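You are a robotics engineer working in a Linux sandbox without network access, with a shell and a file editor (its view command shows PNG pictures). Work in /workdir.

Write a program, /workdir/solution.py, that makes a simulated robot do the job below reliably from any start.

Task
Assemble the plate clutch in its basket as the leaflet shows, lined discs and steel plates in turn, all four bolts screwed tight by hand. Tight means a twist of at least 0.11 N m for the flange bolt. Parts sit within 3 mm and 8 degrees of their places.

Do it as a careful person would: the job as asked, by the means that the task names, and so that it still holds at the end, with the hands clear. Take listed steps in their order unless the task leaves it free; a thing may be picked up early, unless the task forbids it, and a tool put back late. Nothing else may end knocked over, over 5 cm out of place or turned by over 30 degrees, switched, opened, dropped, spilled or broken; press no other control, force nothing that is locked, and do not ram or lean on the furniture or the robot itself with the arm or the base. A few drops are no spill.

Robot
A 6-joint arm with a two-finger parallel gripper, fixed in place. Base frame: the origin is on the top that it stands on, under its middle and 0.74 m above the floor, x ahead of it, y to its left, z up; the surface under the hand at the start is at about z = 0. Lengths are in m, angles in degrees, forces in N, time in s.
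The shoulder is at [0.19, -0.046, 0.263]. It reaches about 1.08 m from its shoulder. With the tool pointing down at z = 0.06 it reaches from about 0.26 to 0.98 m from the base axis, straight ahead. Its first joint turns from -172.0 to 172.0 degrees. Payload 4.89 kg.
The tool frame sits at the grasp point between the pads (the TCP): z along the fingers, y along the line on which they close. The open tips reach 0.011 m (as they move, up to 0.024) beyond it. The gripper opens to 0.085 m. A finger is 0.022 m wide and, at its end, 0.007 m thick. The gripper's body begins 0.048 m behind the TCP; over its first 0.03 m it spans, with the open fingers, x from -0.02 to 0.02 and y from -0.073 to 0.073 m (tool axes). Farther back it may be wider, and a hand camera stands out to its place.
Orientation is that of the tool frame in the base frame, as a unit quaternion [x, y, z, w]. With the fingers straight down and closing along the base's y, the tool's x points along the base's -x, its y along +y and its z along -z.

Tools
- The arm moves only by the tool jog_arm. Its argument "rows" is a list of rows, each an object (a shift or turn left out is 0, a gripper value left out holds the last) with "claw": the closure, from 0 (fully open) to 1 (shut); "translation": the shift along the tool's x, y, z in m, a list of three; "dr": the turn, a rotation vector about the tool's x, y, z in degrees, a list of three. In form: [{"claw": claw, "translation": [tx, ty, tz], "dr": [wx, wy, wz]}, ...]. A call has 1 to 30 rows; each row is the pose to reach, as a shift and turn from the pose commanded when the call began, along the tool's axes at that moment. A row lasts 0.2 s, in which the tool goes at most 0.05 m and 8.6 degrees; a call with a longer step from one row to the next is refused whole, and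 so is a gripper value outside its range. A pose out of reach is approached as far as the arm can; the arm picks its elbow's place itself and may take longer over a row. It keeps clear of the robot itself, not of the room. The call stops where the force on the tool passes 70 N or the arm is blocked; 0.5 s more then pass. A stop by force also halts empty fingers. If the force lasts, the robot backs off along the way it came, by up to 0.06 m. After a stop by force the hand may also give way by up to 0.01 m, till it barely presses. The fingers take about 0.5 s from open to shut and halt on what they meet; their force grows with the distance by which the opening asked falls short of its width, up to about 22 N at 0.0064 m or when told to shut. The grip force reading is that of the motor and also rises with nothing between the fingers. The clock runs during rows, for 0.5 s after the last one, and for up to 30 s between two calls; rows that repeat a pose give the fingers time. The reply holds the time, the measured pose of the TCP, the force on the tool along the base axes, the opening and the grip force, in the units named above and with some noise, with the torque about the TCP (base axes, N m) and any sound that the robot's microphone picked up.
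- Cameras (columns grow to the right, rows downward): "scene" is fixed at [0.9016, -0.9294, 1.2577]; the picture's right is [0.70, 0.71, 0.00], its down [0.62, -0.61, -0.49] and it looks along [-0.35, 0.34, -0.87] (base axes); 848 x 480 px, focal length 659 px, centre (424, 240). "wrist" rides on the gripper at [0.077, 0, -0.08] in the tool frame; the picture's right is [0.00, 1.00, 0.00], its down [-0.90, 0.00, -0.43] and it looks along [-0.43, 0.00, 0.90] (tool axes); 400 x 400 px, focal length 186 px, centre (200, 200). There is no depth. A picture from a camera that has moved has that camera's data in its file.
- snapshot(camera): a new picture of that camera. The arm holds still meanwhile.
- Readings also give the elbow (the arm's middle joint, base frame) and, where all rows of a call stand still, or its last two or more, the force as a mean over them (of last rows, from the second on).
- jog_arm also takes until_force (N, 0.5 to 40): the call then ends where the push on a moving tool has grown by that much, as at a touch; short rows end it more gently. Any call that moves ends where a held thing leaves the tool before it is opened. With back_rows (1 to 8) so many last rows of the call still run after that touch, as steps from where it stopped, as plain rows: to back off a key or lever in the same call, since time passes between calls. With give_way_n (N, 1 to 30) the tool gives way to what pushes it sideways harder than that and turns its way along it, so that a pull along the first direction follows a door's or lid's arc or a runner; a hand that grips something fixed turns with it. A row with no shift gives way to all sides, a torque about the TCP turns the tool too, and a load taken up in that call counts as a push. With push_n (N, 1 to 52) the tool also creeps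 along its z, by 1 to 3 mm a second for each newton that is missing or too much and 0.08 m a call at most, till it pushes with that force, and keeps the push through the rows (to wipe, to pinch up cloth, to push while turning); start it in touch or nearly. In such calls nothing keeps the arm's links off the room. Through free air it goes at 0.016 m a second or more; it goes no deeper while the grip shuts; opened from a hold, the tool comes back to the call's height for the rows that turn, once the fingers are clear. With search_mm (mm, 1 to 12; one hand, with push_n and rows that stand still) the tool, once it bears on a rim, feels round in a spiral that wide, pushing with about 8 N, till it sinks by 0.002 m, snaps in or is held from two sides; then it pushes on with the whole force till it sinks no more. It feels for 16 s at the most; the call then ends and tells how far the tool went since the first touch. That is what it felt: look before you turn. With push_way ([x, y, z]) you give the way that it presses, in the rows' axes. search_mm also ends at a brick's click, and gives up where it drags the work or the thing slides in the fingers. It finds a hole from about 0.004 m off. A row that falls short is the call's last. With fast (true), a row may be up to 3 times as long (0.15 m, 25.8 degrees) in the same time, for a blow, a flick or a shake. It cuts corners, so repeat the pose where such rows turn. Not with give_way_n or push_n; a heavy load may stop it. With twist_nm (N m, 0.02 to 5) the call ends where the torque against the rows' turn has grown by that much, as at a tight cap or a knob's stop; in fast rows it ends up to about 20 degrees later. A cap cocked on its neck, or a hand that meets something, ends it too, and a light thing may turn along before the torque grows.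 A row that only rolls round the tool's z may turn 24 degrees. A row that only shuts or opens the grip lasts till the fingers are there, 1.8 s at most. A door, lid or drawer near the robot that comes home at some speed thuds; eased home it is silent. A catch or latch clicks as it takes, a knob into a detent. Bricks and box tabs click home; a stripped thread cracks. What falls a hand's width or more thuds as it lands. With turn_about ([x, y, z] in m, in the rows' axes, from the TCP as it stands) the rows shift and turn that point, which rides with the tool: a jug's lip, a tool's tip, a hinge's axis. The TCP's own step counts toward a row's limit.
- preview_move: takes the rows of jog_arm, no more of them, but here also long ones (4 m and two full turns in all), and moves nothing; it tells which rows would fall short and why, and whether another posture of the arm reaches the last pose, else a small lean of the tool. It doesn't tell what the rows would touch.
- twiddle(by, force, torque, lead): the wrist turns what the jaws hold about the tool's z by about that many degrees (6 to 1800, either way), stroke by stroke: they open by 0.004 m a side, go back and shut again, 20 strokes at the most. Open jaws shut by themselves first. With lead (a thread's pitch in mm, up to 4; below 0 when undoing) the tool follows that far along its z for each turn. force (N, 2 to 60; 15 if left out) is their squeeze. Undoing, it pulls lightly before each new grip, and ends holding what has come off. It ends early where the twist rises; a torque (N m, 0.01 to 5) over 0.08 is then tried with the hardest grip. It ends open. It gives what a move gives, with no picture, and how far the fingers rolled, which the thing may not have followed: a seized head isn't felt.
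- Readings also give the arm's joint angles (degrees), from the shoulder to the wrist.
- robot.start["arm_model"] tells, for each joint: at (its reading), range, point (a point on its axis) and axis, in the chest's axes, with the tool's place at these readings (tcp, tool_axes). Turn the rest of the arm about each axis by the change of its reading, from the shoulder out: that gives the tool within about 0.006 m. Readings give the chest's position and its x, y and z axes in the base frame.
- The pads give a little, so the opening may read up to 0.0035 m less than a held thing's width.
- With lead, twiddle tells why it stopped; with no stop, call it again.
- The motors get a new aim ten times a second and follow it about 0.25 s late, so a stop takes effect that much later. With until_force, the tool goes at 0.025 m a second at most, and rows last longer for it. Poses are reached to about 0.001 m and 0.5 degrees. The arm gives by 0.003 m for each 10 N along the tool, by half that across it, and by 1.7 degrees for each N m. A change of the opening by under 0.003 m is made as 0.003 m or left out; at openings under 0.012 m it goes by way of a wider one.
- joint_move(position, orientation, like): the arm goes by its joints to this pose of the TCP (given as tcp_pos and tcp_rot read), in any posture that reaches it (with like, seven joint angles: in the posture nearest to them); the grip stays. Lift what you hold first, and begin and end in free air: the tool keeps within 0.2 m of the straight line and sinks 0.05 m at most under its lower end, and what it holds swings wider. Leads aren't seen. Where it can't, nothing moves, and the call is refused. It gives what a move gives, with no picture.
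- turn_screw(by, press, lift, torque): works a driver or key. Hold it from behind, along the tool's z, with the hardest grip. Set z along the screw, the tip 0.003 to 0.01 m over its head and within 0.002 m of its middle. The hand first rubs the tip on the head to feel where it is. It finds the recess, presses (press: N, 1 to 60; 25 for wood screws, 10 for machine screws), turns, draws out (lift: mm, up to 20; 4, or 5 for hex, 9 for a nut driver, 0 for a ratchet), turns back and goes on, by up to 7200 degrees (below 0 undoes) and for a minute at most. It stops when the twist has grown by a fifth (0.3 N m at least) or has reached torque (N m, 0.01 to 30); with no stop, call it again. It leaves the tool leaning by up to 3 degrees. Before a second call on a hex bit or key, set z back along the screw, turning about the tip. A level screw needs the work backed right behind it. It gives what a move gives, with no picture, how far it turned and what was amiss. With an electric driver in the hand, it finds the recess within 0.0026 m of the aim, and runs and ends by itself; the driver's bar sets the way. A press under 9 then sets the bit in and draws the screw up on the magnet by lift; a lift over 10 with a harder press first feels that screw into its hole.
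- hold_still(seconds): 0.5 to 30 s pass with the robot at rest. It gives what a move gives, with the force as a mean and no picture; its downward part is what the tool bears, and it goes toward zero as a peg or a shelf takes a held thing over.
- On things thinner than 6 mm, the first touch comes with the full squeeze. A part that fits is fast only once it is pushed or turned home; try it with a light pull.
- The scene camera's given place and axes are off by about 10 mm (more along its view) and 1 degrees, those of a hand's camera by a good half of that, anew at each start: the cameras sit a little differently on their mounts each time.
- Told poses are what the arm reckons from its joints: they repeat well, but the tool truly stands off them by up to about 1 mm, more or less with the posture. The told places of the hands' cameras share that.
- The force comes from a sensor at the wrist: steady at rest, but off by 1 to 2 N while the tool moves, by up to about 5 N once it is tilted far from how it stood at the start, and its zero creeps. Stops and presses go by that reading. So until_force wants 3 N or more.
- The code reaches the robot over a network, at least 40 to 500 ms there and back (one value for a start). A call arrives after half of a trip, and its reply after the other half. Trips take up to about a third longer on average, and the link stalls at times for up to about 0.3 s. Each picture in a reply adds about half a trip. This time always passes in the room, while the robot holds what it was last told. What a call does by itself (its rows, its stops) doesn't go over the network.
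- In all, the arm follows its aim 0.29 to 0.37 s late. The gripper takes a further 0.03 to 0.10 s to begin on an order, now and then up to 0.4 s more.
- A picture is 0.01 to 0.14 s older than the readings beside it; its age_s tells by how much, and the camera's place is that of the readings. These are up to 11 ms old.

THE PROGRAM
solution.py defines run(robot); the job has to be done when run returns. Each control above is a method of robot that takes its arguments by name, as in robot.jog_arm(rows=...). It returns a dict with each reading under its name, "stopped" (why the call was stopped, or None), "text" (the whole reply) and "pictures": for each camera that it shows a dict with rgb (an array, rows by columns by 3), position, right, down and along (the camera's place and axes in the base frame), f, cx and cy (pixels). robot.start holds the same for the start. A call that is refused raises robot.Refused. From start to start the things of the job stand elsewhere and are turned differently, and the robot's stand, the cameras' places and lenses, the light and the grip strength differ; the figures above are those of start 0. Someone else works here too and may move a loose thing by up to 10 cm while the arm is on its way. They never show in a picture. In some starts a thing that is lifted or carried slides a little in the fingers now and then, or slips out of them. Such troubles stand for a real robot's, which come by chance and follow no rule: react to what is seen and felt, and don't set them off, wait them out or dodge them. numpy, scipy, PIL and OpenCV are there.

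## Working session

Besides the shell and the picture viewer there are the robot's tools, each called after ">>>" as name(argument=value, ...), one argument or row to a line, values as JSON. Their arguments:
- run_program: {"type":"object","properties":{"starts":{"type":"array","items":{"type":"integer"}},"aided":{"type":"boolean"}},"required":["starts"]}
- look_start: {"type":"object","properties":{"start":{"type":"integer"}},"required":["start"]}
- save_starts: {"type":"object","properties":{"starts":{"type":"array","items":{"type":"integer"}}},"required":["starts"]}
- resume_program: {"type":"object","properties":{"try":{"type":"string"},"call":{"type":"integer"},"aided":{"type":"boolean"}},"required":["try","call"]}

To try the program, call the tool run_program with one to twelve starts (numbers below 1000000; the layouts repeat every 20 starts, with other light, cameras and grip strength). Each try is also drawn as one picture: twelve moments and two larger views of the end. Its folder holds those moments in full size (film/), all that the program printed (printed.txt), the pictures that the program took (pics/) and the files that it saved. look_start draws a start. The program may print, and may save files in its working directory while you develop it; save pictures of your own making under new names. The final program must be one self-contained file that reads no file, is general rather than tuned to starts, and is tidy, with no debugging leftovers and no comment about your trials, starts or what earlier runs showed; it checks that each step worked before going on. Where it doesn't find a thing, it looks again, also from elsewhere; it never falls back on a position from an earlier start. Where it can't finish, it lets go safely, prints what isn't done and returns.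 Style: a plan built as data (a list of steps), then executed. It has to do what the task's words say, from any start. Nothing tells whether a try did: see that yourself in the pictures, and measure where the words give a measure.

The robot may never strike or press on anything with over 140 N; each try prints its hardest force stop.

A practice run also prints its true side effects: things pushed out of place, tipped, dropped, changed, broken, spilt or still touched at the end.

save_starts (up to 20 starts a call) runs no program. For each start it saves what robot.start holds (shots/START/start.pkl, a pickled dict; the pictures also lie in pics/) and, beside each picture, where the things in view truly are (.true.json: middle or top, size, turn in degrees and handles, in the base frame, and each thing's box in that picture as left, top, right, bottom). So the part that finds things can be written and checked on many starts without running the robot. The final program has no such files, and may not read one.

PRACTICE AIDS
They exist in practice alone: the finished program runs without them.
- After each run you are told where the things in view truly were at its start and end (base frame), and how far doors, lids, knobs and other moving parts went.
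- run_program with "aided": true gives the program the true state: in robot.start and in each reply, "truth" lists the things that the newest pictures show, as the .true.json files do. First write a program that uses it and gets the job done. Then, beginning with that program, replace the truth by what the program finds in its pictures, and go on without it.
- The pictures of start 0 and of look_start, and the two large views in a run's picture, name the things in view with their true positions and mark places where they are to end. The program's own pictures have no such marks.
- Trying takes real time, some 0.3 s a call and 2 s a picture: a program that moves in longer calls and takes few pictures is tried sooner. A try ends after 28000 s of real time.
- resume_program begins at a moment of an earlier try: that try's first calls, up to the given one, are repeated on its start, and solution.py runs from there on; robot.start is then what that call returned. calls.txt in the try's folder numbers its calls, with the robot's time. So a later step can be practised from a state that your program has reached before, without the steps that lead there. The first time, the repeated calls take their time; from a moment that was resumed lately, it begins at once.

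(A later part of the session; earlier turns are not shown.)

```bash
cd /workdir && ls -la . src dev && wc -l src/* && cat src/a_head.py src/b_parts.py
```

```text
.:
total 72
drwxr-xr-x  9 agent agent  4096 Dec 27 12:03 .
drwxr-xr-x 22 root  root   4096 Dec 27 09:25 ..
drwxr-xr-x  2 agent agent  4096 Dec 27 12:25 dev
-rw-r--r--  1 agent agent     0 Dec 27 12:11 log.txt
drwxr-xr-x  2 agent agent  4096 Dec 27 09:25 pics
drwxr-xr-x 31 agent agent  4096 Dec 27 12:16 runs
drwxr-xr-x 30 agent agent  4096 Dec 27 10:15 shots
-rw-r--r--  1 agent agent 33118 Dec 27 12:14 solution.py
drwxr-xr-x  2 agent agent  4096 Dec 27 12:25 src
drwxr-xr-x  3 agent agent  4096 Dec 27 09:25 start0
drwxr-xr-x  2 agent agent  4096 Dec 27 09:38 v

dev:
total 84
drwxr-xr-x 2 agent agent 4096 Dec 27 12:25 .
drwxr-xr-x 9 agent agent 4096 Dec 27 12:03 ..
-rw-r--r-- 1 agent agent 2345 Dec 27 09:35 base0.py
-rw-r--r-- 1 agent agent 3352 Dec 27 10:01 base1.py
-rw-r--r-- 1 agent agent  176 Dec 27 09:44 cal0.npy
-rw-r--r-- 1 agent agent 2137 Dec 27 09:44 cal0.py
-rw-r--r-- 1 agent agent  312 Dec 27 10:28 crop.py
-rw-r--r-- 1 agent agent 1294 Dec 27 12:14 exp.py
-rw-r--r-- 1 agent agent 1325 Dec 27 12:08 exp_data.py
-rw-r--r-- 1 agent agent  892 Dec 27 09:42 geo.py
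-rw-r--r-- 1 agent agent 1817 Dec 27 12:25 lib.py
-rw-r--r-- 1 agent agent  176 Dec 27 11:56 m0.npy
-rw-r--r-- 1 agent agent  411 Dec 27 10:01 m2.py
-rw-r--r-- 1 agent agent  416 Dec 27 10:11 m3.py
-rw-r--r-- 1 agent agent  452 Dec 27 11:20 m4.py
-rw-r--r-- 1 agent agent 1745 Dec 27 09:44 meas.py
-rw-r--r-- 1 agent agent  877 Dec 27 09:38 mont.py
-rw-r--r-- 1 agent agent 3148 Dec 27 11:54 t.py
-rw-r--r-- 1 agent agent  678 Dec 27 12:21 t2.py
-rw-r--r-- 1 agent agent 1582 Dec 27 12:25 t3.py
-rw-r--r-- 1 agent agent 1537 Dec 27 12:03 wrap.py

src:
total 64
drwxr-xr-x 2 agent agent  4096 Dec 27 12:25 .
drwxr-xr-x 9 agent agent  4096 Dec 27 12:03 ..
-rw-r--r-- 1 agent agent  4406 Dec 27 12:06 a_head.py
-rw-r--r-- 1 agent agent  6735 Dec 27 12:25 b_parts.py
-rw-r--r-- 1 agent agent 14353 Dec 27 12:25 c_see.py
-rw-r--r-- 1 agent agent  8856 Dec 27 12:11 d_arm.py
-rw-r--r-- 1 agent agent 11461 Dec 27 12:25 e_bench.py
  126 src/a_head.py
  131 src/b_parts.py
  278 src/c_see.py
  187 src/d_arm.py
  210 src/e_bench.py
  932 total
"""Assembles the plate clutch: washer, splined centre, discs and plates in turn, push piece, cover, springs, bolts.

The scene camera finds the board. The hand camera is calibrated on the basket and then measures every part by
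fitting its known edges. Lengths are in m and angles in degrees. The pose of a part is [x, y, z, yaw, pitch, roll]
of its middle in the base frame.
"""
from dataclasses import dataclass
from functools import cached_property
from itertools import product

import cv2
import numpy as np
from scipy.optimize import least_squares
from scipy.spatial.transform import Rotation as Rot

X, Y, Z, YAW, PITCH, ROLL = range(6)
UP = np.array([0.0, 0.0, 1.0])


# ---------------------------------------------------------------- geometry

def heading(angle):
    """The level unit vector that points at this angle."""
    return np.array([np.cos(np.radians(angle)), np.sin(np.radians(angle)), 0.0])


def unit(vector):
    return vector / (np.linalg.norm(vector) + 1e-12)


def bearing(vector):
    return float(np.degrees(np.arctan2(vector[1], vector[0])))


def wrap(angle, period=360.0):
    return (angle + period / 2) % period - period / 2


def apart(a, b):
    """The level distance between two points or poses."""
    return float(np.hypot(a[X] - b[X], a[Y] - b[Y]))


def axes_of(pose):
    return Rot.from_euler('ZYX', pose[YAW:], degrees=True)


def placed(points, pose):
    """Points of a part, in the base frame."""
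    return np.asarray(points) @ axes_of(pose).as_matrix().T + pose[:3]


@dataclass(frozen=True, eq=False)
class Frame:
    """The place and axes of the tool or of a part."""
    place: np.ndarray
    axes: Rot

    @staticmethod
    def of(pose):
        return Frame(np.array(pose[:3], float), axes_of(pose))

    @staticmethod
    def tool(place, side, lean=0.0):
        """Fingers down, the hand camera toward the bearing `side`; a positive lean lays the wrist over to that side."""
        return Frame(np.array(place, float), Rot.from_euler('ZY', [side + 180.0, 180.0 - lean], degrees=True))

    @property
    def pose(self):
        (xx, _, _), (xy, _, _), (xz, yz, zz) = self.axes.as_matrix()
        return np.append(self.place, np.degrees([np.arctan2(xy, xx), np.arctan2(-xz, np.hypot(xx, xy)),
                                                 np.arctan2(yz, zz)]))

    @property
    def side(self):
        return bearing(self.axes.apply([0, 1, 0])) + 90.0

    def __mul__(self, other):
        return Frame(self.apply(other.place), self.axes * other.axes)

    def inv(self):
        return Frame(-self.axes.inv().apply(self.place), self.axes.inv())

    def apply(self, points):
        return self.axes.apply(points) + self.place

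    def shifted(self, shift):
        return Frame(self.place + shift, self.axes)

    def at_height(self, z):
        return self.shifted((z - self.place[Z]) * UP)

    def turned(self, angle):
        return Frame(self.place, Rot.from_euler('z', angle, degrees=True) * self.axes)

    def toward(self, other, share):
        return Frame(self.place + share * (other.place - self.place),
                     self.axes * Rot.from_rotvec(share * (self.axes.inv() * other.axes).as_rotvec()))

    def angle_to(self, other):
        return float(np.degrees((self.axes.inv() * other.axes).magnitude()))


def fingertip(width):
    """How far the fingertips reach beyond the TCP at this opening."""
    return float(np.sqrt(0.0576 ** 2 - (width / 2 - 0.0054) ** 2) - 0.0331)


def box(xs, ys, zs):
    return np.array(list(product(xs, ys, zs)), float)


def gripper_hulls(width):
    """The corners of convex pieces that make up the gripper, in the tool frame."""
    end, gap = fingertip(width), width / 2
    pad = box((-0.011, 0.011), (gap, gap + 0.007), (end,))
    back = box((-0.011, 0.011), (gap, gap + 0.014), (end - 0.012, end - 0.038))
    inner = [box((-0.0195, 0.0195), (gap + 0.001, gap + 0.014), (end - 0.039,)),
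             box((-0.0195, 0.0195), (0.006, 0.022), (-0.078,))]
    outer = [box((-0.0135, 0.0135), (gap + 0.01, gap + 0.03), (end - 0.044,)),
             box((-0.0135, 0.0135), (0.04, 0.048 + 0.6 * gap), (-0.065, -0.078))]
    pieces = [np.vstack(piece) for piece in ([pad, back], inner, outer)]
    body = np.vstack([box((-0.02, 0.02), (-0.035, 0.035), (-0.048,)), box((-0.038, 0.038), (-0.038, 0.038), (-0.08,))])
    return pieces + [piece * [1, -1, 1] for piece in pieces] + [body]


# ---------------------------------------------------------------- the parts

def arc(radius, z, start=0.0, end=360.0, at=(0.0, 0.0)):
    """Edge points (place and direction) along a level arc."""
    count = max(2, round(np.radians(end - start) * np.sqrt(radius / 0.0005)))
    angle = np.radians(start + (np.arange(count) + 0.5) * (end - start) / count)
    cos, sin = np.cos(angle), np.sin(angle)
    return np.column_stack([at[0] + radius * cos, at[1] + radius * sin, 0 * cos + z, -sin, cos, 0 * cos])


def line(start, end, count):
    """Edge points (place and direction) along a straight line."""
    start, way = np.array(start, float), np.subtract(end, start)
    places = start + np.outer((np.arange(count) + 0.5) / count, way)
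    return np.hstack([places, np.tile(way / np.linalg.norm(way), (count, 1))])


def sides(inner, outer, half_width, z, count=2):
    """Both sides of a radial bar or slot."""
    return np.vstack([line((inner, y, z), (outer, y, z), count) for y in (-half_width, half_width)])


def around(count, *edges, phase=0.0):
    """Copies of the edges, evenly spaced round the axis."""
    flat = np.vstack(edges).reshape(-1, 3)
    turns = [Rot.from_euler('z', phase + 360.0 * k / count, degrees=True) for k in range(count)]
    return np.vstack([turn.apply(flat).reshape(-1, 6) for turn in turns])


@dataclass(frozen=True, eq=False)
class Flat:
    """A part that is known by the sharp edges of its upper faces."""
    name: str
    edges: np.ndarray
    period: float           # it looks the same after this turn
    bore: float
    radius: float
    height: float


@dataclass(frozen=True, eq=False)
class Turned:
    """A small round part that is known by its colour and its silhouette."""
    name: str
    steps: tuple            # (bottom, top, radius) of each cylinder
    colour: str
    pitches: tuple          # at which it can rest on a level surface

    @cached_property
    def rims(self):
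        angles = np.radians(np.arange(0, 360, 22.5))
        return np.array([[(radius * np.cos(angle), radius * np.sin(angle), z) for z in ends for angle in angles]
                         for *ends, radius in self.steps])

    @property
    def height(self):
        return 2 * self.steps[-1][1]

    @property
    def centroid(self):
        """The middle of its silhouette from the side, along its axis."""
        bottom, top, radius = np.transpose(self.steps)
        return float(np.average((bottom + top) / 2, weights=(top - bottom) * radius))

    def drop(self, pitch):
        """How far its lowest point lies under its middle."""
        return float(-placed(self.rims, [0, 0, 0, 0, pitch, 0])[..., Z].min())


def solid(x, y, half_x, half_y, top, yaw=0.0, rounding=0.0):
    """An upright block that stands on the table; without length and width, the rounding makes it a cylinder."""
    return np.array([x, y, top, yaw, half_x, half_y, rounding])


def beside(points, solids):
    """How far each point lies beside each solid, in plan (below 0 inside)."""
    x, y, _, yaw, half_x, half_y, rounding = np.transpose(solids)
    dx, dy = points[..., X, None] - x, points[..., Y, None] - y
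    cos, sin = np.cos(np.radians(yaw)), np.sin(np.radians(yaw))
    u, v = abs(dx * cos + dy * sin) - half_x, abs(dy * cos - dx * sin) - half_y
    return np.hypot(np.maximum(u, 0), np.maximum(v, 0)) + np.minimum(np.maximum(u, v), 0) - rounding


def gaps(points, solids):
    """How far each point is from the nearest solid (below 0 inside)."""
    level, above = beside(points, solids), points[..., Z, None] - solids[:, Z]
    return (np.hypot(np.maximum(level, 0), np.maximum(above, 0)) + np.minimum(np.maximum(level, above), 0)).min(axis=-1)


# The board and its fittings, measured from the basket's axis along the board's edges.
BOARD_TOP = 0.012
BOARD = solid(0.078, 0.015, 0.17, 0.43, BOARD_TOP)
STANDS = [(x, y) for x in (-0.01, 0.16) for y in (-0.355, -0.211, 0.211, 0.355) if x < 0 or y < 0.3]
STAND_TOP = 0.024
RIDGE = solid(0.2, 0.035, 0.024, 0.004, 0.02)
LEDGES = [BOARD, solid(0, 0, 0.074, 0.074, 0.022), solid(0.026, 0.11, 0.093, 0.011, 0.027),
          solid(0.2, 0.105, 0.012, 0.012, 0.0265)]
FITTINGS = (LEDGES[1:] + [RIDGE, solid(0, 0, 0, 0, 0.044, rounding=0.074), solid(0, 0, 0, 0, 0.082, rounding=0.067)]
            + [solid(x, -0.11, 0, 0, 0.022, rounding=0.0045) for x in (-0.067, -0.019, 0.029, 0.077)]
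            + [solid(*(0.052 * heading(angle))[:2] + stand, 0.014, 0.0055, STAND_TOP, angle)
               for stand in STANDS for angle in (60, 180, 300)])

POST_CIRCLE = 0.0265
POST_TOP = 0.0885
SHAFT_TOP = 0.0677

POST_ENDS = around(4, arc(0.0027, 0.02, at=(POST_CIRCLE, 0)), arc(0.00465, 0.02, at=(POST_CIRCLE, 0)), phase=45.0)
BASKET = Flat('basket', np.vstack([around(8, arc(0.063, 0.08, 9, 36), arc(0.0664, 0.08, 9, 36)),
                                   around(8, arc(0.0035, 0.0455, at=(0.04, 0))),
                                   arc(0.003, SHAFT_TOP), arc(0.008, SHAFT_TOP)]), 45.0, 0.0, 0.073, 0.082)
WASHER = Flat('centre washer', np.vstack([arc(0.019, 0.0), arc(0.011, 0.0)]), 360.0, 0.011, 0.019, 0.002)
CENTRE = Flat('splined centre', np.vstack([arc(0.0598, -0.0164), arc(0.039, 0.0057), arc(0.042, 0.0057),
                                           arc(0.0136, -0.0025), POST_ENDS]), 90.0, 0.0, 0.06, 0.04)
DISC = Flat('lined disc', np.vstack([arc(0.0464, 0.0005),
                                     around(8, arc(0.06, 0.0005, 8, 37), sides(0.061, 0.066, 0.006, 0.0005),
                                            line((0.066, -0.005, 0.0005), (0.066, 0.005, 0.0005), 3))]),
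            45.0, 0.0464, 0.0665, 0.003)
PLATE = Flat('steel plate', np.vstack([arc(0.0597, 0.0003), around(20, arc(0.0455, 0.0, -3, 3), arc(0.0425, 0.0, 6, 12),
                                                                   sides(0.043, 0.045, 0.0033, 0.0, 1))]),
             18.0, 0.0425, 0.06, 0.002)
COVER = Flat('spring cover', np.vstack([arc(0.0598, -0.001), arc(0.0496, 0.0045), arc(0.0105, 0.014), arc(0.005, 0.014),
                                        around(4, arc(0.0085, 0.0045, at=(POST_CIRCLE, 0)), phase=45.0),
                                        around(4, sides(0.017, 0.044, 0.0013, 0.006, 5))]), 90.0, 0.0, 0.06, 0.029)
PUSH_PIECE = Turned('push piece', ((-0.0175, -0.0055, 0.00275), (-0.0055, -0.0025, 0.009), (-0.0025, 0.0175, 0.005)),
                    'grey', (0.0, 102.0, 63.0, 180.0))
SPRING = Turned('spring', ((-0.015, 0.015, 0.008),), 'blue', (0.0, 90.0))
BOLT = Turned('flange bolt', ((-0.013, 0.001, 0.003), (0.001, 0.003, 0.009), (0.003, 0.013, 0.007)),
              'grey', (0.0, 102.0, 67.0, 180.0))
SOCKETS = {BOLT: [(x, 0.11, 0.026) for x in (-0.047, 0.001, 0.049, 0.097)], PUSH_PIECE: [(0.2, 0.105, 0.032)]}
```

```bash
cd /workdir && cat src/c_see.py
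```

```text
# ---------------------------------------------------------------- pictures

def sample(image, pixels):
    """The image's values at these pixels (an array of any shape that ends in column, row)."""
    grid = np.asarray(pixels, np.float32).reshape(-1, pixels.shape[-2], 2)
    values = cv2.remap(image, grid, None, cv2.INTER_LINEAR, borderMode=cv2.BORDER_CONSTANT)
    return values.reshape(pixels.shape[:-1] + image.shape[2:])


def disc(radius):
    return cv2.getStructuringElement(cv2.MORPH_ELLIPSE, (2 * round(radius) + 1,) * 2)


def slopes(image):
    return (cv2.Scharr(image, cv2.CV_32F, 1, 0, scale=1 / 32), cv2.Scharr(image, cv2.CV_32F, 0, 1, scale=1 / 32))


def edge_field(image, faint):
    """Per pixel: cosine and sine of twice the direction across the edge there, fading out on faint edges."""
    du, dv = slopes(image)
    uu, vv, uv = (du * du).sum(-1), (dv * dv).sum(-1), (du * dv).sum(-1)
    return np.dstack([uu - vv, 2 * uv]) / (uu + vv + faint ** 2)[..., None]


class View:
    """A picture and its camera. `mount` corrects the camera's told place and turn, `white` its colour cast."""

    def __init__(self, picture, hand=None, mount=(0.0,) * 6, white=(1.0, 1.0, 1.0)):
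        self.picture, self.hand = picture, hand
        self.rgb = np.asarray(picture['rgb'], np.float32) / np.asarray(white, np.float32)
        self.remount(mount)

    def remount(self, mount):
        told = Rot.from_matrix(np.column_stack([self.picture[key] for key in ('right', 'down', 'along')]))
        self.position = np.asarray(self.picture['position']) + told.apply(np.array(mount[:3]))
        self.axes = (told * Rot.from_rotvec(np.array(mount[3:]))).as_matrix()

    def project(self, points):
        seen = (points - self.position) @ self.axes
        centre = np.array([self.picture['cx'], self.picture['cy']]) - 0.5
        return seen[..., :2] / np.maximum(seen[..., 2:], 0.005) * self.picture['f'] + centre

    def ground(self, pixels, z):
        """The points at height z that these pixels show."""
        flat = (np.asarray(pixels, float) + 0.5 - [self.picture['cx'], self.picture['cy']]) / self.picture['f']
        rays = np.concatenate([flat, np.ones_like(flat[..., :1])], axis=-1) @ self.axes.T
        return self.position + rays * (z - self.position[Z]) / rays[..., 2:]

    def trace(self, edges, pose):
        """The pixels of a part's edge points and the unit normals there."""
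        pixels = self.project(placed(edges[:, :3], pose))
        way = self.project(placed(edges[:, :3] + 1e-4 * edges[:, 3:], pose)) - pixels
        return pixels, way[:, ::-1] * [1, -1] / (np.linalg.norm(way, axis=1, keepdims=True) + 1e-12)

    @cached_property
    def clear(self):
        """1 where the picture shows the room, 0 on the gripper and the border."""
        mask = np.pad(np.ones(np.subtract(self.rgb.shape[:2], 6), np.float32), 3)
        if self.hand is not None:
            tool, width = self.hand
            for hull in gripper_hulls(width):
                corners = np.rint(self.project(tool.apply(hull))).astype(np.int32)
                cv2.fillConvexPoly(mask, cv2.convexHull(corners), 0.0)
        return cv2.erode(mask, np.ones((3, 3), np.uint8))

    @cached_property
    def tones(self):
        """Brightness and two colour differences on a logarithmic scale, so that shade matters little."""
        red, green, blue = np.moveaxis(np.log(cv2.GaussianBlur(self.rgb, (0, 0), 0.6) + 20), -1, 0)
        return np.dstack([(red + green + blue) / 3, red - blue, green - (red + blue) / 2])

    @cached_property
    def tone_slopes(self):
        return slopes(self.tones)

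    @cached_property
    def edges(self):
        return edge_field(self.tones, 0.02)

    @cached_property
    def colours(self):
        """How surely each pixel is bare metal, blue paint, or the bare board or table."""
        red, green, blue = np.moveaxis(cv2.GaussianBlur(self.rgb, (0, 0), 0.6), -1, 0)
        total = red + green + blue + 30
        warm, leafy = (red - blue) / total, (green - (red + blue) / 2) / total
        tint = np.hypot(np.where(warm > 0, warm, 0.6 * warm), 1.8 * leafy)
        paint = cv2.morphologyEx(np.clip((-warm - 0.04 - np.maximum(leafy, 0)) / 0.15, 0, 1), cv2.MORPH_CLOSE, disc(2))
        wood = np.minimum((warm - 0.05) / 0.05, (0.06 - abs(leafy)) / 0.02)
        return dict(blue=paint, grey=np.clip((0.115 - tint) / 0.08, 0, 1) * (1 - cv2.dilate(paint, disc(3))),
                    bare=np.clip(np.maximum(wood, (leafy - 0.02) / 0.03), 0, 1))

    @cached_property
    def bulk(self):
        """1 on and next to whatever is too big to be a small part."""
        size = 0.0135 * self.picture['f'] / self.position[Z]
        filled = ((self.colours['bare'] < 0.5) & (self.colours['blue'] < 0.3)).astype(np.uint8)
        return cv2.dilate(cv2.morphologyEx(filled, cv2.MORPH_OPEN, disc(size)), disc(2))

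    def shows(self, point):
        return bool(sample(self.clear, self.project(np.reshape(point[:3], (1, 3))))[0] > 0.99)

    def agreement(self, part, pose, shifts):
        """For each shift of the pose: how well each edge point is borne out, and whether it is in sight."""
        normals = self.trace(part.edges, pose)[1]
        pixels = self.project(placed(part.edges[:, :3], pose) + shifts[:, None])
        double = np.column_stack([normals[:, 0] ** 2 - normals[:, 1] ** 2, 2 * normals[:, 0] * normals[:, 1]])
        return (sample(self.edges, pixels) * double).sum(-1), sample(self.clear, pixels) > 0.99

    def match(self, part, pose, reach):
        """The edge points in sight, with the nearby strong edge of the picture, its normal and a weight."""
        pixels, normals = self.trace(part.edges, pose)
        steps = np.arange(-reach, reach + 0.01, 0.125)
        probes = pixels[:, None] + steps[:, None] * normals[:, None]
        du, dv = (sample(slope, probes) for slope in self.tone_slopes)
        strength = np.linalg.norm(du * normals[:, None, :1] + dv * normals[:, None, 1:], axis=-1)
        strength = cv2.GaussianBlur(strength, (17, 1), 3.0)
        peaks = (strength[:, 1:-1] >= strength[:, :-2]) & (strength[:, 1:-1] > strength[:, 2:])
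        best = 1 + np.argmax(peaks * strength[:, 1:-1] * np.exp(-(steps[1:-1] / reach) ** 2), axis=1)
        rows = np.arange(len(pixels))
        keep = peaks.any(axis=1) & (sample(self.clear, probes).min(axis=1) > 0.99)
        weights = strength[rows, best] / np.hypot(strength[rows, best], 0.04)
        return part.edges[keep, :3], probes[rows, best][keep], normals[keep], weights[keep]


def score(part, pose, views, shifts=np.zeros((1, 3))):
    """How well the views bear a flat part out (about 0 not at all, 1 fully), for each shift of the pose."""
    results = [view.agreement(part, pose, shifts) for view in views]
    total = sum((good * seen).sum(axis=1) for good, seen in results)
    return total / np.maximum(sum(seen.sum(axis=1) for _, seen in results), 0.5 * len(part.edges))


def misfit(marks, views, pose):
    """Weighted distances in pixels between a part's edge points and the edges that they were matched with."""
    return np.concatenate([((view.project(placed(points, pose)) - pixels) * normals).sum(axis=1) * weights
                           for view, (points, pixels, normals, weights) in zip(views, marks)])


def fit(part, pose, views, free, reaches=(3.0, 2.0, 1.5)):
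    """Refines the entries `free` of the pose until the part's edges lie on those in the views."""
    pose, free = np.array(pose, float), list(free)
    units = np.array([0.001, 0.001, 0.001, 1.0, 1.0, 1.0])[free]
    for reach in reaches:
        marks = [view.match(part, pose, reach) for view in views]

        def moved(change):
            result = pose.copy()
            result[free] += change * units
            return result

        pose = moved(least_squares(lambda change: np.append(misfit(marks, views, moved(change)), 0.1 * change),
                                   np.zeros(len(free)), loss='cauchy', f_scale=reach / 4, ftol=1e-4, max_nfev=12).x)
    return pose


def scan(part, pose, views, span, step, yaws=(0.0,), heights=(0.0,)):
    """The best pose on a grid round the given one, and its score."""
    ticks = np.arange(-span, span + step / 2, step)
    shifts = box(ticks, ticks, heights)
    best = (-np.inf, pose)
    for yaw in yaws:
        turned = pose + [0, 0, 0, yaw, 0, 0]
        scores = score(part, turned, views, shifts)
        if scores.max() > best[0]:
            best = (scores.max(), turned + [*shifts[scores.argmax()], 0, 0, 0])
    return best[1], float(best[0])


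class Patch:
    """The pixels of one view round a small part, to be compared with its silhouette."""

    def __init__(self, view, point, colour, hidden):
        self.view = view
        self.scale = view.picture['f'] / ((point[:3] - view.position) @ view.axes[:, 2])
        spread = view.project(point[:3] + box(*[(-0.021, 0.021)] * 3))
        (left, top), (right, bottom) = np.clip([spread.min(axis=0), spread.max(axis=0)], 0, 399).astype(int)
        stride = max(1, round(0.0011 * self.scale))
        rows, columns = (grid.ravel() for grid in np.mgrid[top:bottom + 1:stride, left:right + 1:stride])
        self.pixels = np.column_stack([columns, rows]).astype(np.float32)
        self.colour = view.colours[colour][rows, columns]
        self.known = (view.clear * (1 - hidden))[rows, columns]

    def outside(self, part, pose, floor):
        """How many pixels each pixel lies outside the silhouette of what stands over the floor."""
        rims = placed(part.rims, pose)
        rims[..., Z] = np.maximum(rims[..., Z], floor)
        corners = self.view.project(rims).astype(np.float32)
        angles = np.radians(bearing(corners[-1, -1] - corners[0, 15]) + np.arange(0, 360, 22.5))
        ways = np.array([np.cos(angles), np.sin(angles)], np.float32)
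        along = ways.T @ self.pixels.T
        return np.min([(along - limit[:, None]).max(axis=0) for limit in (corners @ ways).max(axis=1)], axis=0)

    def misfit(self, part, pose, floor):
        drawn = 0.5 - 0.5 * np.tanh(self.outside(part, pose, floor) / 1.2)
        return (drawn - self.colour) * self.known

    def overlap(self, part, pose, floor):
        """What the silhouette and the colour near it have in common, and what they cover together."""
        outside = self.outside(part, pose, floor)
        drawn, near = 0.5 - 0.5 * np.tanh(outside / 1.2), outside < 0.004 * self.scale
        return np.array([np.minimum(drawn, self.colour) @ self.known,
                         np.maximum(drawn, self.colour * near) @ self.known + 0.25 * drawn @ (1 - self.known)])


def likeness(part, pose, patches, floor):
    """How well the patches bear a small part out (0 not at all, about 0.9 fully)."""
    common, together = sum(patch.overlap(part, pose, floor) for patch in patches)
    return float(common / (together + 5.0))


def fit_silhouette(part, pose, patches, floor, free):
    """Refines the entries `free` of a small part's pose. Returns the pose and what is left unexplained."""
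    free, units = list(free), np.array([0.001, 0.001, 0.001, 4.0, 4.0, 4.0])
    stiffness = np.array([0.05, 0.05, 1.0, 0.05, 0.5, 0.05])

    def moved(change):
        result = np.array(pose, float)
        result[free] += change * units[free]
        return result

    def residual(change):
        return np.concatenate([patch.misfit(part, moved(change), floor) for patch in patches] + [change * stiffness[free]])

    def slope(change):
        here = residual(change)
        return np.column_stack([(residual(change + 0.2 * way) - here) / 0.2 for way in np.eye(len(free))])

    result = least_squares(residual, np.zeros(len(free)), slope, ftol=2e-3, max_nfev=10, x_scale=3.0)
    return moved(result.x), float(result.cost)


def calibrate(views, basket):
    """The hand camera's mount and the basket's pose, from views of the empty basket from several sides."""
    marks = []
    for view in views:
        pose = scan(BASKET, basket, [view], 0.021, 0.0015, heights=np.arange(-0.015, 0.016, 0.003))[0]
        pose = scan(BASKET, pose, [view], 0.002, 0.0005, np.arange(-6, 6.1, 1.0), (-0.0015, 0, 0.0015))[0]
        marks.append(view.match(BASKET, fit(BASKET, pose, [view], (X, Y, Z, YAW)), 1.5))

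    def apply(change):
        for view in views:
            view.remount(0.001 * change[3:] * [1, 1, 1, 5, 5, 5])
        return basket + [0.001 * change[0], 0.001 * change[1], 0, change[2], 0, 0]

    change = np.zeros(9)
    for spread in (2.0, 0.5, 0.3):
        change = least_squares(lambda c: np.append(misfit(marks, views, apply(c)), 0.05 * c), change,
                               loss='cauchy', f_scale=spread, ftol=1e-5).x
        pose = apply(change)
        marks = [view.match(BASKET, pose, 1.5) for view in views]
    return 0.001 * change[3:] * [1, 1, 1, 5, 5, 5], pose


def find_board(view):
    """The basket's rough pose, its yaw being the board's, and a score: a red plate on a wooden oblong on green."""
    step = 0.008
    xs, ys = np.arange(-0.8, 1.6, step), np.arange(-1.6, 1.6, step)
    pixels = view.project(box(xs, ys, (BOARD_TOP,)).reshape(len(xs), len(ys), 3))
    red, green, blue = np.moveaxis(sample(cv2.GaussianBlur(view.rgb, (0, 0), 1.0), pixels), -1, 0)
    scale = sample(view.clear, pixels) / (red + green + 10)
    wood = np.clip((red - green) * scale / 0.1, -1, 1)
    paint = np.clip(((red - 2 * green + blue) * scale - 0.08) / 0.1, 0, 1)
    ticks = np.arange(-70, 71) * step
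    grid = box(ticks, ticks, (0,)).reshape(len(ticks), -1, 3)
    radius = np.linalg.norm(grid, axis=-1)
    rim, middle = (radius > 0.06) & (radius < 0.09), radius < 0.035
    plate = cv2.filter2D(paint, -1, rim / rim.sum() - middle / middle.sum())
    best = (-np.inf, None)
    for yaw in np.arange(0.0, 360.0, 2.0):
        outside = beside(grid @ Rot.from_euler('z', yaw, degrees=True).as_matrix(), [BOARD])[..., 0]
        inner, border = (outside < 0) & (outside > -0.03), (outside > 0) & (outside < 0.03)
        scores = np.sqrt(np.maximum(cv2.filter2D(wood, -1, inner / inner.sum() - border / border.sum()), 0)
                         * np.maximum(plate, 0))
        i, j = np.unravel_index(scores.argmax(), scores.shape)
        if scores[i, j] > best[0]:
            best = (float(scores[i, j]), np.array([xs[i], ys[j], 0.0, wrap(yaw), 0.0, 0.0]))
    return best[1], best[0]
```

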